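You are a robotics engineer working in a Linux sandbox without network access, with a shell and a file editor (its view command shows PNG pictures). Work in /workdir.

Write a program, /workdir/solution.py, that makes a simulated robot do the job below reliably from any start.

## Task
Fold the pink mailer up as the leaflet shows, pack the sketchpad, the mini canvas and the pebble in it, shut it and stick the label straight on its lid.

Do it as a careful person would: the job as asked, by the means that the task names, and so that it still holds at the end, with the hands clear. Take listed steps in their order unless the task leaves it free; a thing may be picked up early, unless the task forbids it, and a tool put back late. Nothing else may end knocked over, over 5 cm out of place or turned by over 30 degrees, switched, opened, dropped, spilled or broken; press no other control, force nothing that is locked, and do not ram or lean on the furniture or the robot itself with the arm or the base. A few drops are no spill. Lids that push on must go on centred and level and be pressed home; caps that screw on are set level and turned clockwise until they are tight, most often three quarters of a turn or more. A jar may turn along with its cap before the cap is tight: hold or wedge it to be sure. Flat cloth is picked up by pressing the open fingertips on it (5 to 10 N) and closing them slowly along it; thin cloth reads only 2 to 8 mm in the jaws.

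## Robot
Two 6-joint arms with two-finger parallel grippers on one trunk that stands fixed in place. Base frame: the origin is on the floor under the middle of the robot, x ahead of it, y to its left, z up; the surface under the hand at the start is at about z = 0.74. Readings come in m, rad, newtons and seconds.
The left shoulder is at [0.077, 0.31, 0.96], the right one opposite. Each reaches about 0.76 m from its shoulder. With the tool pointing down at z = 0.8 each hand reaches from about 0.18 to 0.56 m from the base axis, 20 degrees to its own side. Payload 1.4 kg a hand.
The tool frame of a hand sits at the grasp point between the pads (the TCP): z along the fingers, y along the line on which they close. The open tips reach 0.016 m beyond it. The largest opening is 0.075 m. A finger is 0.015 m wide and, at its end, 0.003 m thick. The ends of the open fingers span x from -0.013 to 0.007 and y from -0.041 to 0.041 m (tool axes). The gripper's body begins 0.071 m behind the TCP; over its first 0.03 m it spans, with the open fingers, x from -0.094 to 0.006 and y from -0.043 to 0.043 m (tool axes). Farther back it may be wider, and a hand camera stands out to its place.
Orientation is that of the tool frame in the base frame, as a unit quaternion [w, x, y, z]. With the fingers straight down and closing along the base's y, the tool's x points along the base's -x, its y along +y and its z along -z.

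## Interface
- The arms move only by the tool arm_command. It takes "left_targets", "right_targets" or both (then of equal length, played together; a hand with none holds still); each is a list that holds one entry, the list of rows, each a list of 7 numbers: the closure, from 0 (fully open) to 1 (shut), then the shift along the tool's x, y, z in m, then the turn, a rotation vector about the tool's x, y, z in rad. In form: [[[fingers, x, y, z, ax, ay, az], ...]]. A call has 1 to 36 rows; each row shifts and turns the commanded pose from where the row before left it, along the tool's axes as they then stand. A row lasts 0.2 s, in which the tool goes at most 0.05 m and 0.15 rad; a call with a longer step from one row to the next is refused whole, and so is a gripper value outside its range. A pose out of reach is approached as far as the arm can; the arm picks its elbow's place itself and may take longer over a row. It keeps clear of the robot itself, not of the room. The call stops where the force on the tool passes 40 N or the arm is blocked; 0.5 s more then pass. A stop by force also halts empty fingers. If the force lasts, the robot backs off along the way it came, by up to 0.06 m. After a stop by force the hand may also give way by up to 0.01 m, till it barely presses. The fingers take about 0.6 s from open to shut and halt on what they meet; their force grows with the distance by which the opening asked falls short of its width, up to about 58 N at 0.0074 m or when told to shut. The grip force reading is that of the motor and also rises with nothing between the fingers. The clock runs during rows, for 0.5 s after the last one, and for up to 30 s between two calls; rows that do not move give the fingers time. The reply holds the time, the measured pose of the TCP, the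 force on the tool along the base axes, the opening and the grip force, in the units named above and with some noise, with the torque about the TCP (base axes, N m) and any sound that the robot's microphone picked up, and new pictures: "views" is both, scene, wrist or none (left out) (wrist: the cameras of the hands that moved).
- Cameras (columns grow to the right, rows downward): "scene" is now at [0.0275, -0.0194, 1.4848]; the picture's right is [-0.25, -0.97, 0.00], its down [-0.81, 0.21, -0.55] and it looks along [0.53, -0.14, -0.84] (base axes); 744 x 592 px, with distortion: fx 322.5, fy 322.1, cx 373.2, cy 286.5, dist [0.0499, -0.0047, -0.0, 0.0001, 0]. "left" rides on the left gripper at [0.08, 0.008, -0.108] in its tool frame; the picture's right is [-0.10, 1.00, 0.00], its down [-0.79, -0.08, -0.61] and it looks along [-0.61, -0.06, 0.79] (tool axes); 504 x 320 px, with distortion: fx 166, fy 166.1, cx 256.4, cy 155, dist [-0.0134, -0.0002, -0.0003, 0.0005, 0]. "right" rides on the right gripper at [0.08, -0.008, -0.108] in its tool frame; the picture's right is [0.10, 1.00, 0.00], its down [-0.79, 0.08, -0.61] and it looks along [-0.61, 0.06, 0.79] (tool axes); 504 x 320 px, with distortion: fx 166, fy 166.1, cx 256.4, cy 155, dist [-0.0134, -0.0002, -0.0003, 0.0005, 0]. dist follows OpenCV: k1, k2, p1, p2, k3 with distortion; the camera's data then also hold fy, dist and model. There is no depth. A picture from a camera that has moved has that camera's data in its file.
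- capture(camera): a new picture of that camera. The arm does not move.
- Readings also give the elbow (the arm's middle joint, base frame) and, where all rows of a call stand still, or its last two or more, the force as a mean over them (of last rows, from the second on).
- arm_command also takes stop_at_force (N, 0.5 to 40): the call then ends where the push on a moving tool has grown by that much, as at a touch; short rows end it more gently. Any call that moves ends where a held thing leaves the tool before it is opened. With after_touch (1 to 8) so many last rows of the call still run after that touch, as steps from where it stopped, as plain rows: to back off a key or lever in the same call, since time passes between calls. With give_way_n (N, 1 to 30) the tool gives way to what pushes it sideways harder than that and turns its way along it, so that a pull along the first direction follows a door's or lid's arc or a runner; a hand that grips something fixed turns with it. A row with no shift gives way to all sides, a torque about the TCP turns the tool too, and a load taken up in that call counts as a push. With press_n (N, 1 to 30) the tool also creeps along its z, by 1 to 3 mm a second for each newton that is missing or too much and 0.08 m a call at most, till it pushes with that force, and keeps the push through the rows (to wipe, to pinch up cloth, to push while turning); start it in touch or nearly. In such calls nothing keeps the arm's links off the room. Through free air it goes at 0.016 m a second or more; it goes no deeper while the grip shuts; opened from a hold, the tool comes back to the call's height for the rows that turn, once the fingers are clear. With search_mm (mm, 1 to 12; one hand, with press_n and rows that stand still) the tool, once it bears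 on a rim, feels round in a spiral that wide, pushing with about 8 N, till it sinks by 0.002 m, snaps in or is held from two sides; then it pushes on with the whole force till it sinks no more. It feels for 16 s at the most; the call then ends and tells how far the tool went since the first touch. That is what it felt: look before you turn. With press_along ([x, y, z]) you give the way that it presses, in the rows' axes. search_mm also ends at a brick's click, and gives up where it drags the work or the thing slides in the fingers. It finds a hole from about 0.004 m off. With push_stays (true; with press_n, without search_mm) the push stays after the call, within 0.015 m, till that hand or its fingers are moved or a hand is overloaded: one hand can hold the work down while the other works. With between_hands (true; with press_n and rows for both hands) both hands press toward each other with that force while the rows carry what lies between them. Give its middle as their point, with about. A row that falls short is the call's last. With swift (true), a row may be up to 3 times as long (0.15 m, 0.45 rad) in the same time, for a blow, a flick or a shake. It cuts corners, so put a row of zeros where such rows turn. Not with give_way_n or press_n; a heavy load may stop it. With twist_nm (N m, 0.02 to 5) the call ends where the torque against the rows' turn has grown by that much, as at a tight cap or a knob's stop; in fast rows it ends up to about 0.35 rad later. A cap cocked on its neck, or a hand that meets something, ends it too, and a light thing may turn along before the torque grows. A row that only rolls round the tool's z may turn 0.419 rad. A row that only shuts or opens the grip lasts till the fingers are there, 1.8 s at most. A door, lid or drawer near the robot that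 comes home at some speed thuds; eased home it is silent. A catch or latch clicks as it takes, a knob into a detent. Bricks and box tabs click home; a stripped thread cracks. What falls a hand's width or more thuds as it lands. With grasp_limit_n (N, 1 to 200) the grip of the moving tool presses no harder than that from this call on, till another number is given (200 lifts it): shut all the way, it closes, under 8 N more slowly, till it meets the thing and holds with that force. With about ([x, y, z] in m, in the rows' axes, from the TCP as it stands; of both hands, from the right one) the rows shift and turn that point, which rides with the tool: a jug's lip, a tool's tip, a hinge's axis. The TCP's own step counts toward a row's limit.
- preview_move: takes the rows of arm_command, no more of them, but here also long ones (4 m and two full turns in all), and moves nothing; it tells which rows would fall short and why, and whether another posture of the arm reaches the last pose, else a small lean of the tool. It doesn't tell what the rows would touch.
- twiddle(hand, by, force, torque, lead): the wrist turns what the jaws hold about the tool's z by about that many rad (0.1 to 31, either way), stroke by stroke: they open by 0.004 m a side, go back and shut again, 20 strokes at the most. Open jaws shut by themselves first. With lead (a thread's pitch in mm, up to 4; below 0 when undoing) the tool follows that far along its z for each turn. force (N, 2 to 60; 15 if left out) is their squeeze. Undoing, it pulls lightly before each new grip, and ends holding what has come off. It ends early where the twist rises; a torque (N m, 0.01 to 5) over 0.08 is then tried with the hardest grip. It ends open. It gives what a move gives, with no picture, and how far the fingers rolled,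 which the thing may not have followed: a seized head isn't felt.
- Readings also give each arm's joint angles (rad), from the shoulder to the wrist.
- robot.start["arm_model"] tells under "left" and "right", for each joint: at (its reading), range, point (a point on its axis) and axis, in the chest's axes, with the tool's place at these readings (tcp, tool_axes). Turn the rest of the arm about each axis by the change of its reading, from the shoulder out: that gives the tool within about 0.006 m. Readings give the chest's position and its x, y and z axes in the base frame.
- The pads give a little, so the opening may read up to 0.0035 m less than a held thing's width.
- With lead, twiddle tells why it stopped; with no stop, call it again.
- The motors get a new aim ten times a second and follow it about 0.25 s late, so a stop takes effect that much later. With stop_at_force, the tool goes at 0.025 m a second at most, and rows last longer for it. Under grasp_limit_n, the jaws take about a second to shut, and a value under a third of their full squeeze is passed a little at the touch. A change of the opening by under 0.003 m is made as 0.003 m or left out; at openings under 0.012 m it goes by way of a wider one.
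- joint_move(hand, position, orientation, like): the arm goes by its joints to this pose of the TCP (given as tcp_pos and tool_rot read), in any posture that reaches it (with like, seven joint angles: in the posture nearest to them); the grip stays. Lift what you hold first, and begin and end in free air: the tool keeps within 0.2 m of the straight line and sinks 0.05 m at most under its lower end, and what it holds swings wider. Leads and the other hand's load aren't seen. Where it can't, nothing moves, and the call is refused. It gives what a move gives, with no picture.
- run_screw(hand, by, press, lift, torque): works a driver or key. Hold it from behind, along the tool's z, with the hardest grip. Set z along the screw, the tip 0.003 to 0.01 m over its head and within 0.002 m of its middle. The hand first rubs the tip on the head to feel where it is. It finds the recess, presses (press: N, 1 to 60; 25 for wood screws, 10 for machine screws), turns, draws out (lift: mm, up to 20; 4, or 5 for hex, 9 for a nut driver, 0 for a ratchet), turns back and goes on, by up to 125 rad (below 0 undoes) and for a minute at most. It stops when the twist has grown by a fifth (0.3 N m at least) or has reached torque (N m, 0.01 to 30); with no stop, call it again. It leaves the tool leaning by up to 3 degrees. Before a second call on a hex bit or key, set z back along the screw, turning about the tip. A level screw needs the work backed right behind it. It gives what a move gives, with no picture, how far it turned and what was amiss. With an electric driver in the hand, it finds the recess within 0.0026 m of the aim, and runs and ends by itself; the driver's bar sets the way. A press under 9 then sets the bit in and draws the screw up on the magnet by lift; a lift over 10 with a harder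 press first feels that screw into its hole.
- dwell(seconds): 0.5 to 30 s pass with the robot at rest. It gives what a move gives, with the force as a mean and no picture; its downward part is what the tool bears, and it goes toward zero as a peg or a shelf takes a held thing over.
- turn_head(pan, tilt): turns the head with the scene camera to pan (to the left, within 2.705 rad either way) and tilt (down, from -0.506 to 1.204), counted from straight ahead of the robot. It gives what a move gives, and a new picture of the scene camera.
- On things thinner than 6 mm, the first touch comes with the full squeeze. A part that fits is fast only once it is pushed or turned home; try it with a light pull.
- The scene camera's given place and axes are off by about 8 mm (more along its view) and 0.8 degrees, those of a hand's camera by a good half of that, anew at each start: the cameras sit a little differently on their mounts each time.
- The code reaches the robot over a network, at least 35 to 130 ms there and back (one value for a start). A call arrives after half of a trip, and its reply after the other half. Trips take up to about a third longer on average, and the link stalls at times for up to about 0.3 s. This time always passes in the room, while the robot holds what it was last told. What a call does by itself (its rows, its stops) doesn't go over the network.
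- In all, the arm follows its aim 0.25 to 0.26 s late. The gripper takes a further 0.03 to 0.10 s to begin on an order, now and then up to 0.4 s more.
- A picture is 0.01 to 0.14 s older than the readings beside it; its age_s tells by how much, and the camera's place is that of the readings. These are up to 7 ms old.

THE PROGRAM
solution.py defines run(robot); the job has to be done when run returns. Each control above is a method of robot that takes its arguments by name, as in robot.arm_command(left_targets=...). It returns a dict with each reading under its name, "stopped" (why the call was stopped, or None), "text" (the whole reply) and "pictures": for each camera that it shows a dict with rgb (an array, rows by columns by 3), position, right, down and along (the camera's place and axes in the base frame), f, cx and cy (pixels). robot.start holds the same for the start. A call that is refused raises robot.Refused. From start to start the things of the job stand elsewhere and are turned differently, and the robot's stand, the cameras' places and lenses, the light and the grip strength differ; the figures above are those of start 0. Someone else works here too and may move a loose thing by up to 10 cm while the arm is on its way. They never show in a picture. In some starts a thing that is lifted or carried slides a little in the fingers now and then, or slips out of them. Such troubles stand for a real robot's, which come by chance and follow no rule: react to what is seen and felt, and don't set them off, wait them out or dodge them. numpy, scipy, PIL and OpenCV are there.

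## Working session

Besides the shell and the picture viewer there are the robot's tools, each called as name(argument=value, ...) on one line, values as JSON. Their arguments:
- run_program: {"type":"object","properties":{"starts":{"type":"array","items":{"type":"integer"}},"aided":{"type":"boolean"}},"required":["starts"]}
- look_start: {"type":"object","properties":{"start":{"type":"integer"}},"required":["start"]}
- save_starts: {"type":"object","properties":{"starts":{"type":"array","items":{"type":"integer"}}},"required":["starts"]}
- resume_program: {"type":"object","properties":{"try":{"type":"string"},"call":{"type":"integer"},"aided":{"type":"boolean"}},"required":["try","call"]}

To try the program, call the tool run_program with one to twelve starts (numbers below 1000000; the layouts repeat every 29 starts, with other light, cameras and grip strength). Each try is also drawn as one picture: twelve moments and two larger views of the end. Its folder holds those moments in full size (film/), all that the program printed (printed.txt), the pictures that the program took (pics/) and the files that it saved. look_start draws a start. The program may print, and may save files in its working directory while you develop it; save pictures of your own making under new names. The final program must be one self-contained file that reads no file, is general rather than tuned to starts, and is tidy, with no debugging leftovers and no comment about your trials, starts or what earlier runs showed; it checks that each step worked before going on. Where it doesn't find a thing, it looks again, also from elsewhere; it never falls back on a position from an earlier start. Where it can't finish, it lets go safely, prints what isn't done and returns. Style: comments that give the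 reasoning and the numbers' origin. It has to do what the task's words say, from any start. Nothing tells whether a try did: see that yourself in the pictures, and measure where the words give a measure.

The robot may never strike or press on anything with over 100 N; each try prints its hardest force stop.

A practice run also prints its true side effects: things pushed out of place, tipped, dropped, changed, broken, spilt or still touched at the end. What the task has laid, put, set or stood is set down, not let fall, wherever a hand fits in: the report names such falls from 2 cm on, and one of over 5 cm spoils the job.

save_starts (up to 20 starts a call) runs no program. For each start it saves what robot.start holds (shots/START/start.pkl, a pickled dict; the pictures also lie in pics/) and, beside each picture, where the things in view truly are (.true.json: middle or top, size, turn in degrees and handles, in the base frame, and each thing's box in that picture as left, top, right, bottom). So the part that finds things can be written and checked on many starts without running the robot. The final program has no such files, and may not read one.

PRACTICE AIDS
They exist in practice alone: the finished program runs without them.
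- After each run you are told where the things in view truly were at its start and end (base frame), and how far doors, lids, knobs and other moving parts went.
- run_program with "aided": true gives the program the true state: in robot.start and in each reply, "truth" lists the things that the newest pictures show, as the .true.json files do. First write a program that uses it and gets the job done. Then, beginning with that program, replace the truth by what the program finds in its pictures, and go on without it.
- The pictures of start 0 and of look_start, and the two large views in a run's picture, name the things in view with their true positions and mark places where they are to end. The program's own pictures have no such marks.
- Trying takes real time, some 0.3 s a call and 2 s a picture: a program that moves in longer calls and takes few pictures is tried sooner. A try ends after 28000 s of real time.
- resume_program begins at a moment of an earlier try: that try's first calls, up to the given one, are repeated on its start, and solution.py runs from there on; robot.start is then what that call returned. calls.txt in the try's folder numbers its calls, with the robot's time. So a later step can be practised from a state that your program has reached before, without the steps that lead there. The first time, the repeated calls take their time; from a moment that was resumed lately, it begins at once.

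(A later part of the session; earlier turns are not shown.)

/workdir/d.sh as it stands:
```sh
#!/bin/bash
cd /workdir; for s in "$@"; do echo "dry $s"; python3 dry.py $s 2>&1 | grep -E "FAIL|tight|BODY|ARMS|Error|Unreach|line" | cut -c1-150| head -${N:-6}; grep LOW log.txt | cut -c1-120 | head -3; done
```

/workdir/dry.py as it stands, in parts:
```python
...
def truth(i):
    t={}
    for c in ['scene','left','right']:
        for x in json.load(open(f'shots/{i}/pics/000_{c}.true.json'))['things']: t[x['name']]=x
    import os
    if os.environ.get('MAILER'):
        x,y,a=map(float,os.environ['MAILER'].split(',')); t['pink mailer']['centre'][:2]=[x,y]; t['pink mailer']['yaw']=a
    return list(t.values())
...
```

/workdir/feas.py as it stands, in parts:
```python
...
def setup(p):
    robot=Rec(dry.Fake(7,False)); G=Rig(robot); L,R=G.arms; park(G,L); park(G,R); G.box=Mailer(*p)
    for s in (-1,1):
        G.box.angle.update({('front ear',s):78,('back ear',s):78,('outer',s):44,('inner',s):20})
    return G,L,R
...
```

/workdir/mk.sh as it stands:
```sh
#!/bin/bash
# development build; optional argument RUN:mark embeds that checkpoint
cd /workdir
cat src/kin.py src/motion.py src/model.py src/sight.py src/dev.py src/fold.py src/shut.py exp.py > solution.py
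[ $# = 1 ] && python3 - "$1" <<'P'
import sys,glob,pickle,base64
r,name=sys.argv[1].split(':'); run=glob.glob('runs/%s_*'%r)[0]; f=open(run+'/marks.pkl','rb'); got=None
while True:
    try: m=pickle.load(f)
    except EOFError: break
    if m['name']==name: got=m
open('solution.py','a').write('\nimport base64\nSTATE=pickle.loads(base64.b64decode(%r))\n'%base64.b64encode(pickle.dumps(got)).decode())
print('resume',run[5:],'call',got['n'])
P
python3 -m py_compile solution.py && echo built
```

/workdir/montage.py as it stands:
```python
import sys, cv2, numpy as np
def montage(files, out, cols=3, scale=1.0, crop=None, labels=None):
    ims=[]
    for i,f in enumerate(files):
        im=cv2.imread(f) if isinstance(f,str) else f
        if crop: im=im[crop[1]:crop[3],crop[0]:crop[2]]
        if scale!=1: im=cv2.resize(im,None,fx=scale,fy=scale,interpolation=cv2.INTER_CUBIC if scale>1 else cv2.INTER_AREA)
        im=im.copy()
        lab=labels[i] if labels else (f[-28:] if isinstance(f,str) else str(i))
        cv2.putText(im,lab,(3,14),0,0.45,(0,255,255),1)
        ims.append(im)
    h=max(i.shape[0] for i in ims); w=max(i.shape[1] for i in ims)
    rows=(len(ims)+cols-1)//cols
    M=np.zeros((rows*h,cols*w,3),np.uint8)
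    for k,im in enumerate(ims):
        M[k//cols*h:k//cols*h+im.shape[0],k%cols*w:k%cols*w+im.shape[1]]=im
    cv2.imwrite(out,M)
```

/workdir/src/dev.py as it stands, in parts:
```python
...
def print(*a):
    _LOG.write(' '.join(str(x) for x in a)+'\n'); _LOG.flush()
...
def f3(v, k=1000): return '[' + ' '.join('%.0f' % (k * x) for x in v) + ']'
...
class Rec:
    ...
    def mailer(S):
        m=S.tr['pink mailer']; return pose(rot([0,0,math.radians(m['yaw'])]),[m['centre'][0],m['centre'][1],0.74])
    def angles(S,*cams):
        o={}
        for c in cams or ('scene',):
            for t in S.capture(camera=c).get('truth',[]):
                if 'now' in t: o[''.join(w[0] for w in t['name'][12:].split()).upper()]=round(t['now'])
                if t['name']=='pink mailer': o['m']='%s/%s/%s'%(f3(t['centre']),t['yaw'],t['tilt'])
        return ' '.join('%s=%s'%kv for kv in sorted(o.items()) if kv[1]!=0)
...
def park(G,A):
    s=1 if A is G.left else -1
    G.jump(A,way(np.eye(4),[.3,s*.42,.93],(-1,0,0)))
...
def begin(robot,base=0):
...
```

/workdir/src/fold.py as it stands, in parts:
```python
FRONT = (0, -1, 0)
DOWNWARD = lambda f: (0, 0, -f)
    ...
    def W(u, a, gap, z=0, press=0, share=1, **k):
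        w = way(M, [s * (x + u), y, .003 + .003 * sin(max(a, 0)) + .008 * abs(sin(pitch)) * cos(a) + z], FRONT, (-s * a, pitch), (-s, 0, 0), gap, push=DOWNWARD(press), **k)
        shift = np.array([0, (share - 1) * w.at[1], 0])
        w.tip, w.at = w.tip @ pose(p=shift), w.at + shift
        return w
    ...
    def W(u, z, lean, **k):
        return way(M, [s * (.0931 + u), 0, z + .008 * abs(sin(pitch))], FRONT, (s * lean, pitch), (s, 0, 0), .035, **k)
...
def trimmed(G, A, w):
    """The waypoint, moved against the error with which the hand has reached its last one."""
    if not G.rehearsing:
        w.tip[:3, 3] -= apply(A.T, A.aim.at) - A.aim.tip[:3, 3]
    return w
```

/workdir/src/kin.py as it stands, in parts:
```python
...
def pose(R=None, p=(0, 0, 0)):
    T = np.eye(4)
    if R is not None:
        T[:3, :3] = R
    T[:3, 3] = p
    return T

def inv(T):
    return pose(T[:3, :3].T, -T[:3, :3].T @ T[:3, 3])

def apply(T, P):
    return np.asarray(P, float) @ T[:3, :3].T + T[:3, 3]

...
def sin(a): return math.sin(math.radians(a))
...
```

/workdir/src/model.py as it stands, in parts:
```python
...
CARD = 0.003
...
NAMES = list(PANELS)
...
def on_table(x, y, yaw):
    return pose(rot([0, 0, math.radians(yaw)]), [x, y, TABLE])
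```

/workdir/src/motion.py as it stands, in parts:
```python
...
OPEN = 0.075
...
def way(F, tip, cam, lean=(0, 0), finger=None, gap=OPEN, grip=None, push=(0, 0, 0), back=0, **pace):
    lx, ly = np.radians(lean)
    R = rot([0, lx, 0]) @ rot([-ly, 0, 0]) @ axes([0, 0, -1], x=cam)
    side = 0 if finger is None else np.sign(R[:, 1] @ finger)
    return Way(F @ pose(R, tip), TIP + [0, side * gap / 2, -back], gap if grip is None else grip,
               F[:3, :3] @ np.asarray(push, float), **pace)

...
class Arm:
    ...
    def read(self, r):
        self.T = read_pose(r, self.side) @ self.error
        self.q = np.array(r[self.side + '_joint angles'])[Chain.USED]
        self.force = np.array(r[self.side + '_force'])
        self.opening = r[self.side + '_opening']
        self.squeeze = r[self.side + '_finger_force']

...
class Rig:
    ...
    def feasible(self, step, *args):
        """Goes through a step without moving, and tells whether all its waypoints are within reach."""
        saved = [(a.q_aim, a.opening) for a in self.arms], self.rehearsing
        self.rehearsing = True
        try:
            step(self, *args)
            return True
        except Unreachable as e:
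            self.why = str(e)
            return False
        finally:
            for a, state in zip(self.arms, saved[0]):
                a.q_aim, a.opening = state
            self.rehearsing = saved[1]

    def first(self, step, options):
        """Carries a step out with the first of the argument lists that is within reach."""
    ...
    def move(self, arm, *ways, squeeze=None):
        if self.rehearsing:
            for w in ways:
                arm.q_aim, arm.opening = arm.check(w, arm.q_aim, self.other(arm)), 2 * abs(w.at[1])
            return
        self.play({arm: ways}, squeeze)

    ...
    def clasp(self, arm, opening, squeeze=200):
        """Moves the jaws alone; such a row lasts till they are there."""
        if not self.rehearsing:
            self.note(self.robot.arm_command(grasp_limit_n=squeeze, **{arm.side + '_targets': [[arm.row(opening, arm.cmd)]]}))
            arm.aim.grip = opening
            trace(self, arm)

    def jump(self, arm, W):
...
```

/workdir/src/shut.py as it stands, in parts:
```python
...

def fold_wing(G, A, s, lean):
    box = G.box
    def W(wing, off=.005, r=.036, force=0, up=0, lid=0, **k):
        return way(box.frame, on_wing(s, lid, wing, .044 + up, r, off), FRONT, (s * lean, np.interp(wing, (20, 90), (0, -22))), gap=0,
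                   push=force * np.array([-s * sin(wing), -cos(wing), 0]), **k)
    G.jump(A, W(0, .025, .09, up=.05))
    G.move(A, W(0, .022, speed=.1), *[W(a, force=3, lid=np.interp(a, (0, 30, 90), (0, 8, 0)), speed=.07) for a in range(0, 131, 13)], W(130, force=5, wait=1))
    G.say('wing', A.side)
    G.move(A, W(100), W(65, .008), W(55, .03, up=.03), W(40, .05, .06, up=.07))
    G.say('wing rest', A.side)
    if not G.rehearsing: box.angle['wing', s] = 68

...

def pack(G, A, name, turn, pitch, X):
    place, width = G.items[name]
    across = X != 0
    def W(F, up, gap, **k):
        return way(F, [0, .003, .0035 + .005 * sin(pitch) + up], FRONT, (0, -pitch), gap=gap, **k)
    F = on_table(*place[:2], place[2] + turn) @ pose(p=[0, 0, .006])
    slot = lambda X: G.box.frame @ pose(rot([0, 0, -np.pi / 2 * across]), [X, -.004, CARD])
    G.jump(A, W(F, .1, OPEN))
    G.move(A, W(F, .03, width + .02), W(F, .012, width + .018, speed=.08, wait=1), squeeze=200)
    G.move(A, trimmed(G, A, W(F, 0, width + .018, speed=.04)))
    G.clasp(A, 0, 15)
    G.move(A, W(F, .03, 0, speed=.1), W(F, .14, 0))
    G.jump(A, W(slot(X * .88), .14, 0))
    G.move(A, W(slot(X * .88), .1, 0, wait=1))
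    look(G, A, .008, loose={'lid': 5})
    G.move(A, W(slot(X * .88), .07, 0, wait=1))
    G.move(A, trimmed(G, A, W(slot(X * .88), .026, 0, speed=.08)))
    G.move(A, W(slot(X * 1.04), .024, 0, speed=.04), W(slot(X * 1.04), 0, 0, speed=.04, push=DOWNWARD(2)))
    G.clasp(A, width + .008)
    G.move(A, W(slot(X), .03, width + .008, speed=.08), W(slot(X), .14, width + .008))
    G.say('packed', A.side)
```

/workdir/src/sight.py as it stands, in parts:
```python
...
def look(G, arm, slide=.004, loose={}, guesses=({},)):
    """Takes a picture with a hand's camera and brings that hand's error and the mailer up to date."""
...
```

```bash
cd /workdir && cat src/fold.py
```

```text
FRONT = (0, -1, 0)
DOWNWARD = lambda f: (0, 0, -f)

def choose_straddle(G, M, s, x, y):
    for pitch in (0, -5, 5, -10, 10, -15, -20, -25, -30):
        for A in (G.right, G.left) if s > 0 else (G.left, G.right):
            W = straddler(M, s, x, y, pitch)
            if A.reaches([W(0, 0, OPEN, .075), W(0, -5, OPEN), W(0, 30, .06), W(0, 62, .06)]):
                print('straddle', A.side, pitch)
                return A, W
    raise Unreachable('flap')

def straddler(M, s, x, y, pitch=0):
    """Waypoints for a hand astride the crease at (s*x, y): the inner fingertip u beyond it, leaning inwards by a."""
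    def W(u, a, gap, z=0, press=0, share=1, **k):
        w = way(M, [s * (x + u), y, .003 + .003 * sin(max(a, 0)) + .008 * abs(sin(pitch)) * cos(a) + z], FRONT, (-s * a, pitch), (-s, 0, 0), gap, push=DOWNWARD(press), **k)
        shift = np.array([0, (share - 1) * w.at[1], 0])
        w.tip, w.at = w.tip @ pose(p=shift), w.at + shift
        return w
    return W

def first_stroke(G, A, W, L, lean=58):
    b = -(OPEN - L) / 2 - .001
    G.move(A, W(b, -4, OPEN, .015), W(b, -4, OPEN, speed=.04), W(b, -4, OPEN, press=16, share=.01))
    G.move(A, W(-.004, -4, L + .004, grip=L - .001, press=18, share=.4, speed=.03, wait=2), squeeze=200)
    G.move(A, W(-.003, -3, L + .002, grip=0, press=20, wait=2), squeeze=10)
    o = A.opening
    G.move(A, W(-.003, 8, o, grip=0, press=20, turn=.25), W(-.003, lean, o - .004, grip=0, press=15, turn=.5))
    return unhand(G, A, W, lean)

def unhand(G, A, W, lean):
    held = A.opening
    G.move(A, W(-.004, lean - 5, OPEN, press=10), W(-.004, 15, OPEN, press=4), W(-.009, 0, OPEN, .008))
    return held

def ratchet(G, A, W, L, robot, lean=58):
    first_stroke(G, A, W, L, lean); print('stroke', robot.angles(A.side))
    for k in range(4):
        G.move(A, W(-.009, 0, OPEN, speed=.04), W(-.009, 0, OPEN, press=20),
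               W(-.009, 0, .056 if k == 0 else .008, grip=0, press=20, speed=.03, wait=3), squeeze=9)
        o = A.opening
        if o < .02:
            return True
        G.move(A, W(-.008, 0, o, grip=0, press=20), W(-.006, lean, o - .006, grip=0, press=16, turn=.55))
        unhand(G, A, W, lean)
    return False

def overbend(G, A, W, a, robot):
    G.move(A, W(-.003, 0, .003, grip=0, press=12), W(-.003, a, .003, grip=0, press=16, turn=.5, wait=1), squeeze=200)
    G.move(A, W(-.003, a / 2, .012, press=8), W(-.004, -5, .014, press=3), W(-.012, -5, .05, .006), W(-.012, -5, .05, .075))

PITCHES = (0, -8, 8, -16, 16, -24, 24, -32, -40)

def withdraw(G, A, gap, back):
    """Takes the push off, opens the jaws to gap and draws the hand back along its fingers."""
    tcp = A.aim.tcp
    W = lambda d, grip: Way(tcp @ pose(p=TIP - [0, 0, d]), TIP, grip)
    G.move(A, W(0, A.aim.grip), W(0, gap), W(back, gap))

def hold_base(G, A, x, lean, press=16):
    W = lambda z, gap=0, **k: way(G.box.frame, [x, 0, .004 + z], FRONT, lean, gap=gap, **k)
    G.jump(A, W(.15))
    G.move(A, W(.015), W(0, speed=.04), W(0, push=DOWNWARD(press)))
    return lambda: G.move(A, W(.005), W(.15))

def hook_flap(G, A, M, s, pitch, top=108):
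    def W(u, z, lean, **k):
        return way(M, [s * (.0931 + u), 0, z + .008 * abs(sin(pitch))], FRONT, (s * lean, pitch), (s, 0, 0), .035, **k)
    G.jump(A, W(.15, .06, 40))
    path = [W(.15, .015, 40), W(.145, .008, 40, speed=.05), W(.11, .008, 40, speed=.06)]
    for a in np.linspace(12, top, 9):
        u, z = polar(.108, a)
        path.append(W(u, z + .0015, 40 - a / 8, push=2 * np.array([-s * sin(a), 0, cos(a)]), speed=.1))
    G.move(A, *path)
    G.say('hook', A.side)
    G.move(A, W(.02, .115, 25, speed=.1), W(.06, .13, 30))

def on_wall(t, w, y, z):
    """(Y, Z) of an ear's point, y from its wall and z up it, with that wall (t: -1 front, 1 back) raised by w."""
    return t * (.059 + z * cos(w) - y * sin(w)), .0015 + z * sin(w) + y * cos(w)

WALL = {-1: 'front', 1: 'back'}

def ear(t, s):
    return WALL[t] + ' ear', s

def rest_after(bend):
    return max(0, .68 * (bend - 23))

def on_ear(box, s, t, w, pitch, up=0, gap=0, **k):
    """The waypoint for a grip on an ear, whose wall stands at w; open jaws come in a little farther out, where the ear rests."""
    Y, Z = on_wall(t, w, .036, .036)
    X = .0905 + (.004 if gap else 0)
    return way(box.frame, [s * X, Y + up * sin(pitch), Z + up * cos(pitch)], FRONT, (0, pitch), gap=gap, **k)

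def raise_wall(G, A, s, t, first, last, top=98, keep=False):
    box = G.box
    W = lambda *a, **k: on_ear(box, s, t, *a, **k)
    w = box.angle[WALL[t]]
    G.jump(A, W(w, -5, .09, .045))
    G.move(A, W(w, -5, .06, .045, wait=1), squeeze=200)
    look(G, A, loose={WALL[t]: 4, ear(t, s): 6})
    w = box.angle[WALL[t]]
    G.move(A, W(w, first / 2, .035, .045))
    for k in range(3):
        bend = min(top, w + abs(last - first))
        V = lambda a, w=w, **k: W(a, first - t * (a - w), **k)
        w0, w = w, rest_after(bend - 4) - 7 * (t > 0)
        G.move(A, V(w0, gap=.025, speed=.08), V(w0, wait=1),
               *[V(a, push=DOWNWARD(6), turn=.5) for a in np.linspace(w0, bend, 5)[1:]])
        G.say('stroke', A.side)
        done = bend > top - 6 or k == 2
        if done and keep:
            if not G.rehearsing: box.angle.update({WALL[t]: 91, ear(t, -1): 88, ear(t, 1): 88})
            return lambda: G.move(A, V(bend - 4), V(bend - 4, gap=.025), V(bend - 4, gap=.03, up=.05), W(90, -25, .1, .03))
        G.move(A, *[V(a, push=DOWNWARD(3)) for a in np.linspace(bend, w + 2, 3)[1:]], V(w), V(w, gap=.025))
        if done:
            break
    G.move(A, V(w, gap=.045, up=.03), W(w, -5, .06, .045, wait=1))
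    if not G.rehearsing: box.angle[WALL[t]] = w
    look(G, A, loose={WALL[t]: 8, ear(t, s): 6}, guesses=[{WALL[t]: w} for w in (45, 25, 5)])

def hold_ear(G, A, s, pitch):
    W = lambda w, *a, **k: on_ear(G.box, s, 1, w, pitch + 90 - w, *a, **k)
    G.jump(A, W(90, .12, .045))
    G.move(A, W(90, .07, .045, wait=1), squeeze=200)
    look(G, A, loose={'front': 3, 'back': 3, ear(1, s): 5, ('outer', s): 4})
    G.move(A, W(90, .03, .03), W(90, 0, .025, speed=.08), W(90, wait=1), W(95, push=DOWNWARD(12)))
    return lambda: G.move(A, W(91), W(91, 0, .025), W(91, .09, .03))

def ear_top(box, s, t, w, y=.024):
    return np.r_[s * (.0905 + y * cos(box.angle[ear(t, s)]) * np.interp(w, (70, 92), (1, .4))), on_wall(t, w, y, .061)]

def landed(G, A, slack=.006):
    """Whether the hand rests on something, rather than having sunk by the push asked of it."""
    return G.rehearsing or G.robot.fake or apply(A.T, A.aim.at)[2] > A.aim.tip[2, 3] - slack

def capture(G, A, s, tilt):
    box = G.box
    W = lambda a, b, **k: pair(box.frame, a, b, (s, 0, 0), (s * tilt, 0, 0), **k)
    gap = np.linalg.norm(ear_top(box, s, 1, 92) - ear_top(box, s, -1, 92))
    def V(w, off=0, press=0, up=0, **k):
        radial, onward = np.r_[0, polar(1, 180 - w - 21)], np.r_[0, polar(1, 90 - w - 21)]
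        p = ear_top(box, s, -1, w) + off * radial + [0, 0, up]
        return W(p, p + gap * np.r_[0, polar(1, 8)], push=onward * max(0, w - w0) * .08 - press * radial, **k)
    w0 = box.angle['front']
    G.jump(A, V(w0, .012, up=.06))
    G.move(A, V(w0, .012, up=.025, wait=1), squeeze=200)
    look(G, A, loose={'front': 4, 'back': 3, ear(-1, s): 4, ear(1, s): 4})
    w0 = box.angle['front']
    G.move(A, V(w0, .012), V(w0, speed=.04), V(w0, press=4, speed=.03), V(w0 + 15, press=7, speed=.05))
    G.say('start', A.side)
    G.move(A, *[V(w, press=8, speed=.06) for w in np.linspace(w0 + 15, 92, 4)[1:]])
    G.say('one', A.side)
    if not landed(G, A):
        raise Unreachable('missed')
    a, b = ear_top(box, s, -1, 92), ear_top(box, s, 1, 92)
    G.move(A, W(a, b, share=.2, push=(0, 2, -14), turn=.3), W(a, b, share=.5, push=DOWNWARD(20), grip=gap - .005))
    G.say('both', A.side)
    if not G.rehearsing: box.angle.update({'front': 90, 'back': 90, ear(-1, s): 86, ear(1, s): 86, ear(-1, -s): 86, ear(1, -s): 86})

def on_flap(outer, top, inner, r):
    """(distance inwards from the side crease, height) of the inner wall's outer face, r from its crease."""
    d = lambda a: np.array([-cos(a), sin(a)])
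    total = outer + top + inner
    return [0, .0015] + .0632 * d(outer) + .0068 * d(outer + top) + r * d(total) + .0015 * d(total - 90)

def at_side(box, s, Y, pitch):
    """Waypoints at a side wall: the fingertips at p and q (distance inwards from the wall, height), pushing at an angle below the level."""
    def W(p, q, force=0, slope=90, **k):
        a, b = ([s * (.0931 - d), Y, Z] for d, Z in (p, q))
        return pair(box.frame, a, b, FRONT, (0, pitch, 0), push=force * np.array([-s * cos(slope), 0, -sin(slope)]), **k)
    return W

def on_outer(outer, r=.0632, off=0):
    """The same for a point r up the outer wall and off it outwards."""
    return [0, .0015] + r * np.array([-cos(outer), sin(outer)]) - off * np.array([sin(outer), cos(outer)])

def roll_side(G, A, s, Y, pitch):
    box = G.box
    W = at_side(box, s, Y, pitch)
    trail = lambda p, gap, lean, *a, **k: W(p, p - polar(gap, lean), *a, **k)
    under = lambda outer, r=.052, *a, **k: trail(on_outer(outer, r, .005), .001, np.interp(outer, (30, 100), (48, 25)), *a, grip=0, **k)
    o = box.angle['outer', s]
    G.jump(A, trail(np.array([-.1, .1]), .001, 45))
    G.move(A, trail(np.array([-.095, .06]), .04, 45, wait=1), squeeze=200)
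    look(G, A, loose={'front': 4, 'back': 4, ('outer', s): 6, ('top', s): 4, ('inner', s): 4})
    o = box.angle['outer', s]
    G.move(A, trail(np.array([-.085, .012]), .001, 48), trail(np.array([-.075, .006]), .001, 48, speed=.04), trail(np.array([-.05, .006]), .001, 48, speed=.06),
           *[under(a, .05, 3, a - 90, speed=.08) for a in (25, 45, 65, 85, 102)])
    G.say('raised', A.side)
    G.move(A, under(70), under(45, .055), trail(np.array([-.06, .05]), .001, 42), trail(np.array([-.045, .072]), .04, 42, wait=1))
    G.say('rest', A.side)
    q = lambda q, gap, lean, *a, **k: W(q + polar(gap, lean), q, *a, **k)
    G.move(A, q(on_outer(50, .056, .006), .04, 42, 2, 20, speed=.08), q(on_outer(70, .052, .002), .04, 40, 4, 10, speed=.08))
    G.say('seventy', A.side)
    G.move(A, q(on_outer(90, .05, .0015), .036, 35, 5, 20, speed=.08))
    G.say('up', A.side)
    G.move(A, q(on_outer(90, .044, .002), .036, 14, 4, 60, speed=.08), q(on_outer(90, .03, .002), .036, 0, 3, 90, speed=.08))
    G.say('over', A.side)
    G.move(A, q(on_outer(90, .016, .002), .036, 0, speed=.08), W([.0083, .016], [-.0015, .016], share=.8, grip=0, wait=3))
    G.say('shut', A.side)
    T = lambda Z, *a, **k: W([.007, Z], [.005, Z], *a, share=.5, grip=0, **k)
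    G.move(A, W([.016, .016], [-.004, .016], share=.5, wait=1))
    G.move(A, W([.016, .082], [-.004, .082], share=.5), T(.082, wait=1), T(.069, speed=.03), T(.068, 20, wait=2), T(.069), T(.085))
    G.say('home', A.side)
    if not G.rehearsing: G.box.angle.update({(n, s): 90 for n in ('outer', 'top', 'inner', 'front ear', 'back ear')})

def hold_side(G, A, s, Y, pitch, to=None):
    W = lambda Z, gap, *a, **k: at_side(G.box, s, Y, pitch)([.0034 + gap / 2, Z], [.0034 - gap / 2, Z], *a, share=.5, **k)
    G.jump(A, W(.13, .01))
    G.move(A, W(.11, .045, wait=1), squeeze=200)
    look(G, A, .008, loose={'lid': 5})
    G.move(A, W(.08, .035), W(.04, .035, speed=.1), W(.04, .0098, grip=0, wait=1), squeeze=200)
    if to is not None:
        old, G.box.place = G.box.place, np.array(to, float)
        try:
            G.move(A, W(.04, .0098, grip=0, speed=.1, turn=.4), W(.04, .0098, 8, grip=0))
        finally:
            if G.rehearsing: G.box.place = old
    else:
        G.move(A, W(.04, .0098, 8, grip=0))
    return lambda: G.move(A, W(.04, .0098, grip=0), W(.04, .035), W(.14, .035))

def drag(G, A, s, t, pitch, to):
    box = G.box
    Y, Z = on_wall(t, 0, .045, .025)
    W = lambda F, up=0, gap=0, **k: way(F, [s * .095, Y, Z + up], FRONT, (0, pitch), gap=gap, back=.008, **k)
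    G.jump(A, W(box.frame, .08))
    G.move(A, W(box.frame, .06, .05, wait=1))
    look(G, A, .01)
    M, goal = box.frame, on_table(*to)
    G.move(A, W(M, .03, .04), W(M, 0, .04, speed=.08), W(M, wait=1), W(goal, speed=.08, turn=.3), W(goal, 0, .04), W(goal, .06, .04, wait=1), squeeze=200)
    if not G.rehearsing: box.place[:] = to
    look(G, A, .008)

def crease_top(G, A, s, Y, pitch, lean=36, deep=.001, force=30):
    box = G.box
    W = at_side(box, s, Y, pitch)
    def V(outer, total, gap, out=0, *a, **k):
        middle = on_outer(outer) + out * np.array([-cos(total), sin(total)])
        return W(middle + polar(gap / 2, 90 - total), middle - polar(gap / 2, 90 - total), *a, share=.5, **k)
    o = box.angle['outer', s]
    G.jump(A, V(o, o + 14, .045, .12))
    G.move(A, V(o, o + 12, .045, .085, wait=1), squeeze=200)
    look(G, A, loose={'front': 4, 'back': 4, ('outer', s): 4, ('inner', s): 4})
    o = box.angle['outer', s]
    G.move(A, V(o, o + 10, .045, .04), V(o, o + 8, .036, .012, speed=.08, wait=1))
    G.move(A, trimmed(G, A, V(o, o + 6, .036, -deep, speed=.04)))
    G.clasp(A, 0, force)
    G.say('deep', A.side)
    G.move(A, *[V(o + u * (12 - o), o + 6 + u * (84 + lean - o), .003, -deep * (1 - u), 5 * u, grip=0, turn=.5) for u in (.25, .5, .75, 1)])
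    G.say('bend', A.side)
    G.move(A, *[V(a, 110, .003, 0, 4, 90 - a / 2, grip=0, speed=.08) for a in (25, 40, 55)])
    G.say('raise', A.side)
    G.move(A, V(40, 103, .003, grip=0), V(24, 92, .003, grip=0, turn=.5), V(24, 92, .035), V(24, 92, .035, .09), squeeze=200)
    look(G, A, loose={('outer', s): 8, ('inner', s): 6, ('top', s): 6}, guesses=[{('outer', s): 22, ('top', s): 58, ('inner', s): 12}])
    G.say('rest', A.side)

def trimmed(G, A, w):
    """The waypoint, moved against the error with which the hand has reached its last one."""
    if not G.rehearsing:
        w.tip[:3, 3] -= apply(A.T, A.aim.at) - A.aim.tip[:3, 3]
    return w
```

```bash
cd /workdir && ls runs | tail -5; ls runs/049_start7 | head -50; ls runs/049_start7/film; cat lg.sh last.py; cat runs/049_start7/printed.txt | tail -30
```

```text
045_start7
046_start7
047_start7
048_start7
049_start7
calls.txt
film
film.png
log.txt
look003.jpg
look013.jpg
look017.jpg
look041.jpg
look051.jpg
look055.jpg
marks.pkl
pics
printed.txt
rec.pkl
solution.py
trace.pkl
00_361s.png
01_381s.png
02_381s.png
03_402s.png
04_402s.png
05_423s.png
06_423s.png
07_447s.png
08_447s.png
09_454s.png
10_454s.png
11_454s.png
#!/bin/bash
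cd /workdir; r=${R:-$(ls -d runs/*|tail -1)}; cut -c1-${W:-130} $r/log.txt | tail -n ${1:-200}
"""last.py N [cols] [scale] [filter]: montage of the newest run's last N pictures"""
import sys,glob,os
from montage import montage
a=sys.argv[1:]+[None]*4; r=os.environ.get('R') or sorted(glob.glob('runs/*'))[-1]
f=[x for x in sorted(glob.glob(r+'/pics/*.png')) if (a[3] or '') in x]
montage(f[-int(a[0]):],'m1.png',int(a[1] or 2),float(a[2] or 1))
```

View /workdir/start0/pics/000_scene.png

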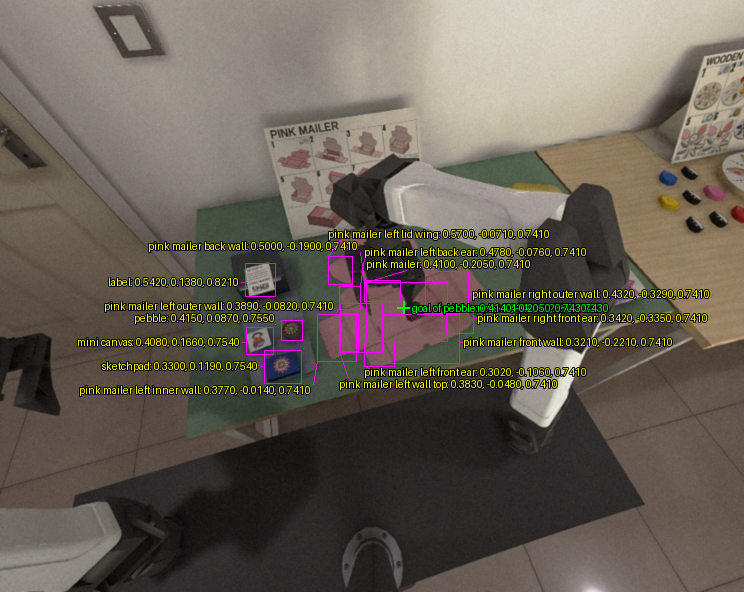

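View /workdir/runs/049_start7/film/11_454s.png

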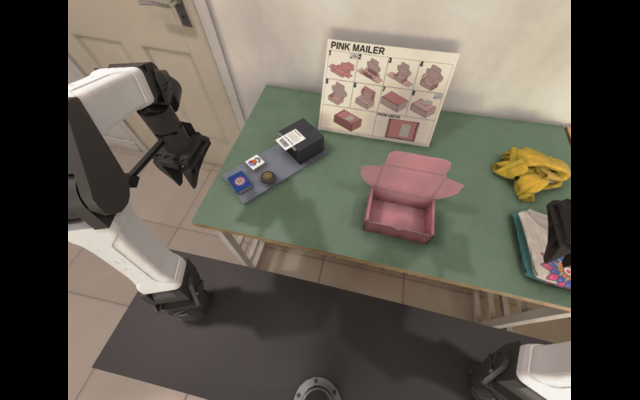

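```bash
cd /workdir && cat feas.py f4.py | head -60; cat vis.py | head -50
```

```text
import sys,os,itertools
from multiprocessing import Pool
import dry
g={}; exec(open('solution.py').read(),g); globals().update({k:v for k,v in g.items() if k not in('print','__builtins__')})
def setup(p):
    robot=Rec(dry.Fake(7,False)); G=Rig(robot); L,R=G.arms; park(G,L); park(G,R); G.box=Mailer(*p)
    for s in (-1,1):
        G.box.angle.update({('front ear',s):78,('back ear',s):78,('outer',s):44,('inner',s):20})
    return G,L,R
def span(G,A,s,t):
    def one(G,w,pitch):
        Y,Z=on_wall(t,w,.036,.036)
        G.jump(A,way(G.box.frame,[s*.0905,Y,Z],FRONT,(0,pitch),gap=0,push=DOWNWARD(6)))
    a=[p for p in range(-60,61,5) if G.feasible(one,0,p)]; b=[p for p in range(-60,61,5) if G.feasible(one,90,p)]
    if not a or not b: return '-'
    return '%d..%d'%((min(a),max(b)) if t<0 else (max(a),min(b)))
def job(p):
    G,L,R=setup(p)
    return '%s front R %s L %s back R %s L %s'%(p,span(G,R,1,-1),span(G,L,-1,-1),span(G,R,1,1),span(G,L,-1,1))
if __name__=='__main__':
    with Pool(4) as P:
        for r in P.map(job,[(x,y,a) for x in (.37,.41) for y in (-.14,-.2) for a in (-70,-90,-110,-125)]): print(r)
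from f3 import *
def on_tuck2(box,s,tuck,lid,psi,cam):
    F=panel(box,'tuck',tuck=tuck,lid=lid)
    z=-np.array([s*cos(psi),sin(psi),0]); x=cam*np.array([s*sin(psi),-cos(psi),0])
    return Way(F@pose(axes(z,x=x),[s*.04,.265,0]),TIP,0)
def job(p):
    out=[]
    G,L,R=setup(p)
    for A in (L,R):
      best=[]
      for s in (-1,1):
        for psi in (90,65,45,25):
          for cam in (1,-1):
            if psi==90 and s<0: continue
            def step(G,to):
                G.jump(A,on_tuck2(G.box,s,0,0,psi,cam))
                G.move(A,*[on_tuck2(G.box,s,t,0,psi,cam) for t in (to/2,to)])
            for to in (110,100,90,80,70,60):
                if G.feasible(step,to): best.append((to,s,psi,cam)); break
      out.append('%s %s'%(A.side[0],sorted(best)[::-1][:3]))
    return p,out
if __name__=='__main__':
    with Pool(2) as P:
        for r in P.map(job,[(x,y,a) for x in (.40,.45) for y in (-.13,-.22) for a in (-65,-90,-115)]): print(*r)
from dry import *
def load(run):
    f=open(run+'/rec.pkl','rb'); o=[]
    while True:
        try: o.append(pickle.load(f))
        except EOFError: return o
def pic(fn):
    c=json.load(open(fn.replace('.png','.json'))); c['rgb']=cv2.imread(fn)[...,::-1].copy(); return c
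def campose(c): 
    R=np.column_stack([c['right'],c['down'],c['along']]); u,_,v=np.linalg.svd(R); return pose(u@v,c['position'])
def proj(c,C,P):
    p=apply(inv(C),P); x=p[...,0]/p[...,2]; y=p[...,1]/p[...,2]; k1,k2,p1,p2,_=c['dist']; r=x*x+y*y; d=1+k1*r+k2*r*r
    return np.stack([c['cx']+c['f']*(x*d+2*p1*x*y+p2*(r+2*x*x)),c['cy']+c['fy']*(y*d+p1*(r+2*y*y)+2*p2*x*y)],-1)
def rectify(c,C,M,xr,yr,res,z=0.003):
    X,Y=np.meshgrid(np.arange(xr[0],xr[1],res),np.arange(yr[1],yr[0],-res))
    uv=proj(c,C,apply(M,np.stack([X,Y,X*0+z],-1))).astype(np.float32)
    return cv2.remap(c['rgb'],uv[...,0],uv[...,1],cv2.INTER_CUBIC)
```

```bash
cd /workdir && python3 - <<'E'
import re
p='src/motion.py'; s=open(p).read()
s=s.replace("""        saved = [(a.q_aim, a.opening) for a in self.arms], self.rehearsing
        self.rehearsing = True
""","""        saved = [(a.q_aim, a.opening) for a in self.arms], self.rehearsing, self.box.place.copy(), dict(self.box.angle)
        self.rehearsing = True
""").replace("""            self.rehearsing = saved[1]
""","""            self.rehearsing, self.box.place, self.box.angle = saved[1:]
""")
open(p,'w').write(s)
p='src/fold.py'; s=open(p).read()
s=s.replace("if not G.rehearsing: box.","box.").replace("if not G.rehearsing: G.box.","G.box.")
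s=s.replace("""        old, G.box.place = G.box.place, np.array(to, float)
        try:
            G.move(A, W(.04, .0098, grip=0, speed=.1, turn=.4), W(.04, .0098, 8, grip=0))
        finally:
            if G.rehearsing: G.box.place = old
    else:
        G.move(A, W(.04, .0098, 8, grip=0))
""","""        G.box.place = np.array(to, float)
        G.move(A, W(.04, .0098, grip=0, speed=.1, turn=.4))
    G.move(A, W(.04, .0098, 8, grip=0))
""")
open(p,'w').write(s)
p='src/shut.py'; s=open(p).read()
s=s.replace("if not G.rehearsing: box.","box.")
s=s.replace("def fold_wing(G, A, s, lean):","def fold_wing(G, A, s, lean, pitch=0):").replace("np.interp(wing, (20, 90), (0, -22))","np.interp(wing, (20, 90), (pitch, -22))")
open(p,'w').write(s)
E
./mk.sh; cat > f5.py <<'E'
from feas import *
def boxed(p):
    G,L,R=setup(p); G.box.angle.update({n:90 for n in NAMES if n not in('base','lid','tuck',('wing',1),('wing',-1))}); return G,L,R
def job(p):
    G,L,R=boxed(p); out=[]
    for A,B,s in ((R,L,1),(L,R,-1)):
        h=[q for q in (-20,-30,-40) if G.feasible(hold_side,B,-s,-.02,q)]
        w=[(l,q) for l in (20,35,50) for q in (10,0,-10) if G.feasible(fold_wing,A,s,l,q)]
        out.append('%s h%s w%s'%(A.side[0],''.join(str(-x//10) for x in h),' '.join('%d/%d'%x for x in w)))
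    return p,' | '.join(out)
if __name__=='__main__':
    with Pool(2) as P:
        for r in P.map(job,[(x,y,a) for x in (.36,.40) for y in (-.08,-.16) for a in (-50,-70,-90,-110,-130)]): print(*r)
E
time python3 f5.py
```

```text
built
(0.36, -0.08, -50) r h w | l h234 w20/10 20/0 20/-10 35/10 35/0 35/-10 50/10 50/0 50/-10
(0.36, -0.08, -70) r h w20/-10 35/-10 | l h234 w20/10 20/0 20/-10 35/10 35/0 35/-10 50/10 50/0 50/-10
(0.36, -0.08, -90) r h23 w20/0 20/-10 35/0 35/-10 50/0 50/-10 | l h2 w20/10 20/0 20/-10 35/10 35/0 35/-10 50/10 50/0 50/-10
(0.36, -0.08, -110) r h234 w20/10 20/0 20/-10 35/10 35/0 35/-10 50/10 50/0 50/-10 | l h w20/-10 35/-10 50/-10
(0.36, -0.08, -130) r h234 w20/10 20/0 20/-10 35/10 35/0 35/-10 50/10 50/0 | l h w
(0.36, -0.16, -50) r h w | l h234 w20/10 20/0 20/-10 35/10 35/0 35/-10 50/10 50/0 50/-10
(0.36, -0.16, -70) r h w20/-10 | l h234 w20/10 20/0 20/-10 35/10 35/0 35/-10 50/10 50/0 50/-10
(0.36, -0.16, -90) r h23 w20/0 20/-10 35/0 35/-10 50/-10 | l h2 w20/0 20/-10 35/10 35/0 35/-10 50/10 50/0 50/-10
(0.36, -0.16, -110) r h234 w20/10 20/0 20/-10 35/10 35/0 35/-10 50/10 50/0 50/-10 | l h2 w50/-10
(0.36, -0.16, -130) r h234 w20/10 20/0 20/-10 35/10 35/0 35/-10 50/10 50/0 50/-10 | l h w
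(0.4, -0.08, -50) r h234 w | l h234 w20/10 20/0 20/-10 35/10 35/0 35/-10 50/10 50/0 50/-10
(0.4, -0.08, -70) r h234 w | l h234 w20/10 20/0 20/-10 35/10 35/0 35/-10 50/10 50/0 50/-10
(0.4, -0.08, -90) r h234 w20/0 20/-10 35/0 35/-10 50/-10 | l h234 w20/0 20/-10 35/0 35/-10 50/10 50/0 50/-10
(0.4, -0.08, -110) r h234 w20/10 20/0 20/-10 35/10 35/0 35/-10 50/10 50/0 50/-10 | l h234 w
(0.4, -0.08, -130) r h234 w20/10 20/0 20/-10 35/10 35/0 35/-10 50/10 50/0 50/-10 | l h234 w
(0.4, -0.16, -50) r h2 w | l h234 w20/10 20/0 20/-10 35/10 35/0 35/-10 50/10 50/0 50/-10
(0.4, -0.16, -70) r h234 w | l h234 w20/10 20/0 20/-10 35/10 35/0 35/-10 50/10 50/0 50/-10
(0.4, -0.16, -90) r h234 w20/-10 35/-10 50/-10 | l h234 w20/-10 35/0 35/-10 50/10 50/0 50/-10
(0.4, -0.16, -110) r h234 w20/10 20/0 20/-10 35/10 35/0 35/-10 50/0 50/-10 | l h24 w
(0.4, -0.16, -130) r h234 w20/10 20/0 20/-10 35/10 35/0 35/-10 50/10 50/0 50/-10 | l h234 w
real	0m8.860s
user	0m15.454s
sys	0m0.201s
```

```bash
cd /workdir && cat > exp.py <<'E'
@guarded
def run(robot):
    G=begin(robot); L,R=G.arms
    if G.robot.fake: G.box.place[:]=(.432,-.136,-91)
    let=G.first(hold_side,[(L,-1,-.02,p,(.39,-.14,-112)) for p in (-25,-32,-40)])
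    G.first(fold_wing,[(R,1,a) for a in (40,30,50)])
    park(G,R); let(); park(G,L)
    let=G.first(hold_side,[(R,1,-.02,p,(.39,-.14,-72)) for p in (-25,-32,-40)])
    G.first(fold_wing,[(L,-1,a) for a in (40,30,50)])
    park(G,L); let(); park(G,R); G.mark('wings')
    G.robot.angles('scene'); t=G.robot.tr
    G.items={n:((*t[n]['centre'][:2],t[n]['yaw']),w) for n,w in (('sketchpad',.052),('mini canvas',.05),('pebble',.052))}
    G.first(pack,[(L,'sketchpad',a,p,0) for p in (28,35) for a in (0,180)])
    G.first(pack,[(L,'mini canvas',a,p,.0598) for p in (25,32) for a in (0,90,180,270)])
    G.first(pack,[(L,'pebble',a,p,-.0588) for p in (8,15,22) for a in range(0,360,30)])
    park(G,L); G.mark('packed')
    G.first(fold_tuck,[(R,.03,c,p,a) for a in (85,78,70) for p in (0,20) for c in (1,-1)])
    park(G,R); G.mark('tuck')
    G.first(lower_lid,[(a,) for a in (45,38,52,30)])
E
./mk.sh 049:box; MAILER=.432,-.136,-91 timeout 200 ./d.sh 7; grep -v '^ \.' log.txt | grep -v ' m=' | cut -c1-140 | tail -40
```

```text
resume 049_start7 call 263
built
dry 7
hold_side ['left', -1, -0.02, -25, (0.39, -0.14, -112)]
fold_wing ['right', 1, 40]
hold_side ['right', 1, -0.02, -25, (0.39, -0.14, -72)]
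fold_wing ['left', -1, 40]
MARK wings 289
  no ['sketchpad', 0, 28, 0] left hand: [ 0.383 -0.142  0.903]
  no ['sketchpad', 180, 28, 0] left hand: [0.449 0.385 0.866]
  no ['sketchpad', 0, 35, 0] left hand: [ 0.381 -0.143  0.903]
  no ['sketchpad', 180, 35, 0] left hand: [0.45  0.386 0.866]
STOP pack: left hand: [0.45  0.386 0.866]
MARK end 290
real 1
```

```bash
cd /workdir && cat > f6.py <<'E'
from f5 import *
def job(i):
    t={x['name']:x for x in dry.truth(i)}
    G,L,R=boxed((.39,-.14,-130)); out=[]
    for n,turns in (('sketchpad',(0,180)),('mini canvas',(0,90,180,270)),('pebble',range(0,360,30))):
        c=t[n]['centre']; ok=set()
        for p in (0,15,25,35,45):
            for a in turns:
                F=on_table(c[0],c[1],t[n]['yaw']+a)
                def st(G,A):
                    G.jump(A,way(F,[0,0,.011],FRONT,(0,-p),gap=.07)); G.move(A,way(F,[0,0,.06],FRONT,(0,-p),gap=.07))
                if G.feasible(st,L): ok.add(p)
        out.append('%s(%.2f,%.2f,%d) %s'%(n[:2],c[0],c[1],t[n]['yaw'],sorted(ok)))
    c=t['label']['centre']
    return i,' '.join(out),'lab(%.2f,%.2f,%d)'%(c[0],c[1],t['label']['yaw'])
if __name__=='__main__':
    with Pool(2) as P:
        for r in P.map(job,range(20)): print(*r)
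E
time python3 f6.py | sed 's/, / /g'; python3 -c "
import dry,json
for x in dry.truth(7):
    if 'pink mailer ' not in x['name']: print(json.dumps(x)[:330])"
```

```text
0 sk(0.33,0.12,3) [0 15 25 35 45] mi(0.41,0.17,-81) [0 15 25 35 45] pe(0.41,0.09,95) [0 15 25 35 45] lab(0.54,0.14,-85)
1 sk(0.31,0.13,9) [0 15 25 35 45] mi(0.38,0.18,-75) [0 15 25 35 45] pe(0.40,0.10,101) [0 15 25 35 45] lab(0.52,0.17,-79)
2 sk(0.29,0.15,-19) [0 15 25 35 45] mi(0.38,0.16,-103) [0 15 25 35 45] pe(0.36,0.09,73) [0 15 25 35 45] lab(0.50,0.09,-107)
3 sk(0.58,0.10,171) [] mi(0.49,0.07,87) [0 15 25 35 45] pe(0.50,0.15,-97) [0 15 25 35 45] lab(0.36,0.13,83)
4 sk(0.68,0.23,-151) [] mi(0.63,0.15,125) [35 45] pe(0.58,0.22,-59) [0 15 25 35 45] lab(0.49,0.11,121)
5 sk(0.41,0.23,-14) [0 15 25 35 45] mi(0.50,0.26,-98) [0 15 25 35 45] pe(0.49,0.18,78) [0 15 25 35 45] lab(0.62,0.19,-102)
6 sk(0.67,0.28,-147) [] mi(0.63,0.20,129) [25 35 45] pe(0.58,0.27,-55) [0 15 25 35 45] lab(0.50,0.16,125)
7 sk(0.45,0.38,-40) [0 15 25 35 45] mi(0.54,0.36,-124) [0 15 25 35 45] pe(0.49,0.30,52) [0 15 25 35 45] lab(0.61,0.25,-128)
8 sk(0.41,0.31,-21) [0 15 25 35 45] mi(0.51,0.32,-105) [0 15 25 35 45] pe(0.48,0.25,71) [0 15 25 35 45] lab(0.62,0.24,-109)
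9 sk(0.40,0.17,-13) [0 15 25 35 45] mi(0.48,0.19,-97) [0 15 25 35 45] pe(0.47,0.11,79) [0 15 25 35 45] lab(0.60,0.12,-101)
10 sk(0.59,0.32,-100) [15 25 35 45] mi(0.62,0.23,176) [25 35 45] pe(0.54,0.24,-8) [0 15 25 35 45] lab(0.56,0.11,172)
11 sk(0.38,0.13,-7) [0 15 25 35 45] mi(0.47,0.17,-91) [0 15 25 35 45] pe(0.46,0.09,85) [0 15 25 35 45] lab(0.60,0.12,-95)
12 sk(0.30,0.16,5) [0 15 25 35 45] mi(0.38,0.21,-79) [0 15 25 35 45] pe(0.38,0.13,97) [0 15 25 35 45] lab(0.51,0.18,-83)
13 sk(0.40,0.05,-7) [0 15 25 35 45] mi(0.49,0.08,-91) [0 15 25 35 45] pe(0.48,0.00,85) [0 15 25 35 45] lab(0.62,0.03,-95)
14 sk(0.40,0.18,-9) [0 15 25 35 45] mi(0.48,0.21,-93) [0 15 25 35 45] pe(0.47,0.13,83) [0 15 25 35 45] lab(0.61,0.15,-97)
15 sk(0.38,-0.06,70) [0 15 25 35 45] mi(0.37,0.04,-14) [0 15 25 35 45] pe(0.45,0.01,162) [0 15 25 35 45] lab(0.45,0.15,-18)
16 sk(0.54,0.18,-163) [0 15 25 35 45] mi(0.48,0.11,113) [0 15 25 35 45] pe(0.45,0.19,-71) [0 15 25 35 45] lab(0.34,0.11,109)
17 sk(0.34,0.05,9) [0 15 25 35 45] mi(0.42,0.10,-75) [0 15 25 35 45] pe(0.43,0.03,101) [0 15 25 35 45] lab(0.55,0.09,-79)
18 sk(0.56,0.36,-151) [0 15 25 35 45] mi(0.51,0.29,125) [0 15 25 35 45] pe(0.47,0.35,-59) [0 15 25 35 45] lab(0.38,0.25,121)
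19 sk(0.34,0.03,12) [0 15 25 35 45] mi(0.41,0.09,-72) [0 15 25 35 45] pe(0.43,0.01,104) [0 15 25 35 45] lab(0.55,0.08,-76)
{"name": "pink mailer", "centre": [0.429, -0.146, 0.741], "size": [0.186, 0.118, 0.003], "yaw": -77.0, "tilt": 0, "foot_top_z": [0.74, 0.743], "box": [142, 117, 235, 166]}
{"name": "sketchpad", "centre": [0.447, 0.382, 0.754], "size": [0.052, 0.073, 0.016], "yaw": -40.0, "tilt": 0, "foot_top_z": [0.746, 0.762], "box": [378, 158, 409, 186]}
{"name": "mini canvas", "centre": [0.537, 0.363, 0.754], "size": [0.05, 0.05, 0.016], "yaw": -124.0, "tilt": 0, "foot_top_z": [0.746, 0.762], "box": [356, 183, 382, 202]}
{"name": "pebble", "centre": [0.487, 0.3, 0.755], "size": [0.052, 0.052, 0.018], "yaw": 52.0, "tilt": 0, "foot_top_z": [0.746, 0.764], "box": [348, 173, 369, 188]}
{"name": "label", "centre": [0.614, 0.251, 0.821], "size": [0.06, 0.085, 0.0], "yaw": -128.0, "tilt": 0, "foot_top_z": [0.82, 0.822]}
real	0m12.848s
user	0m22.843s
sys	0m0.192s
```

```bash
cd /workdir && python3 - <<'E'
p='src/shut.py'; s=open(p).read()
s=s[:s.index('def pack(')]+'''def pack(G, A, name, turn, pitch, X, Y, off=0):
    place, width = G.items[name]
    def W(F, up, gap, **k):
        return way(F, [0, -off, .0035 + .005 * sin(pitch) + up], FRONT, (0, -pitch), gap=gap, **k)
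    F = on_table(*place[:2], place[2] + turn) @ pose(p=[0, 0, .006])
    slot = lambda: G.box.frame @ pose(p=[X, Y, CARD])
    G.jump(A, W(F, .1, OPEN))
    G.move(A, W(F, .03, width + .02), W(F, .022, width + .02, speed=.08, wait=1), squeeze=200)
    G.move(A, trimmed(G, A, W(F, 0, width + .02, speed=.04)))
    G.clasp(A, 0, 15)
    G.move(A, W(F, .03, 0, speed=.1), W(F, .14, 0))
    G.jump(A, W(slot(), .13, 0))
    G.move(A, W(slot(), .09, 0, wait=1))
    look(G, A, .008, loose={'lid': 5})
    G.move(A, W(slot(), .075, 0, wait=1))
    G.move(A, trimmed(G, A, W(slot(), .026, 0, speed=.08)), W(slot(), 0, 0, speed=.04, push=DOWNWARD(2)))
    G.clasp(A, width + .007)
    G.move(A, W(slot(), .03, width + .007, speed=.08), W(slot(), .13, width + .007))
    G.say('packed', A.side)
    if not G.rehearsing: print(name, f3(apply(inv(G.robot.mailer()), G.robot.tr[name]['centre'])), G.robot.tr[name]['yaw'] - G.box.place[2])
'''
open(p,'w').write(s)
E
cat > exp.py <<'E'
@guarded
def run(robot):
    G=begin(robot); L,R=G.arms
    if G.robot.fake: G.box.place[:]=(.432,-.136,-91)
    G.first(hold_side,[(L,-1,-.02,p,(.39,-.13,-128)) for p in (-25,-32,-40)])(); park(G,L)
    G.robot.angles('scene'); t=G.robot.tr
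    G.items={n:((*t[n]['centre'][:2],t[n]['yaw']),w) for n,w in (('sketchpad',.052),('mini canvas',.05),('pebble',.052))}
    G.first(pack,[(L,'sketchpad',a,30,-.034,.004) for a in (0,180)])
    G.first(pack,[(L,'mini canvas',a,35,.033,.028,.008) for a in (0,90,180,270)])
    G.first(pack,[(L,'pebble',a,17,.033,-.023) for a in range(0,360,30)])
    park(G,L); G.mark('packed')
    let=G.first(hold_side,[(L,-1,-.02,p,(.39,-.14,-118)) for p in (-25,-32,-40)])
    G.first(fold_wing,[(R,1,a) for a in (40,30,50)])
    park(G,R); let(); park(G,L)
    let=G.first(hold_side,[(R,1,-.02,p,(.39,-.14,-72)) for p in (-25,-32,-40)])
    G.first(fold_wing,[(L,-1,a) for a in (40,30,50)])
    park(G,L); G.box.place[:]=(.39,-.14,-90); let(); park(G,R); G.mark('wings')
    G.first(fold_tuck,[(R,.03,c,p,a) for a in (85,78,70) for p in (0,20) for c in (1,-1)])
    park(G,R); G.mark('tuck')
    G.first(lower_lid,[(a,) for a in (45,38,52,30)])
E
./mk.sh 049:box; MAILER=.432,-.136,-91 timeout 200 ./d.sh 7; grep -v '^ \.' log.txt | grep -v ' m=' | cut -c1-140 | tail -40
```

```text
resume 049_start7 call 263
built
dry 7
hold_side ['left', -1, -0.02, -25, (0.39, -0.13, -128)]
pack ['left', 'sketchpad', 0, 30, -0.034, 0.004]
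sketchpad [-518 6 14] 88.0
pack ['left', 'mini canvas', 0, 35, 0.033, 0.028, 0.008]
mini canvas [-501 96 14] 4.0
  no ['pebble', 0, 17, 0.033, -0.023] left hand: [0.49  0.298 0.867]
  no ['pebble', 30, 17, 0.033, -0.023] left hand: [0.491 0.299 0.867]
  no ['pebble', 60, 17, 0.033, -0.023] left hand: [0.49  0.301 0.867]
  no ['pebble', 90, 17, 0.033, -0.023] left hand: [0.489 0.303 0.867]
pack ['left', 'pebble', 120, 17, 0.033, -0.023]
pebble [-437 47 15] 180.0
MARK packed 308
hold_side ['left', -1, -0.02, -25, (0.39, -0.14, -118)]
fold_wing ['right', 1, 40]
hold_side ['right', 1, -0.02, -25, (0.39, -0.14, -72)]
fold_wing ['left', -1, 40]
MARK wings 334
  no [0.03, 1, 0, 85] right hand: [ 0.45  -0.169  1.035]
  no [0.03, -1, 0, 85] right hand: [ 0.45  -0.171  1.035]
  no [0.03, 1, 20, 85] right hand: [ 0.45  -0.175  1.034]
  no [0.03, -1, 20, 85] right hand: [ 0.45  -0.165  1.034]
  no [0.03, 1, 0, 78] right hand: [ 0.45  -0.169  1.035]
  no [0.03, -1, 0, 78] right hand: [ 0.45  -0.171  1.035]
  no [0.03, 1, 20, 78] right hand: [ 0.45  -0.175  1.034]
  no [0.03, -1, 20, 78] right hand: [ 0.45  -0.165  1.034]
  no [0.03, 1, 0, 70] right hand: [ 0.45  -0.169  1.035]
  no [0.03, -1, 0, 70] right hand: [ 0.45  -0.171  1.035]
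  no [0.03, 1, 20, 70] right hand: [ 0.45  -0.175  1.034]
  no [0.03, -1, 20, 70] right hand: [ 0.45  -0.165  1.034]
STOP fold_tuck: right hand: [ 0.45  -0.165  1.034]
MARK end 334
real 2
```

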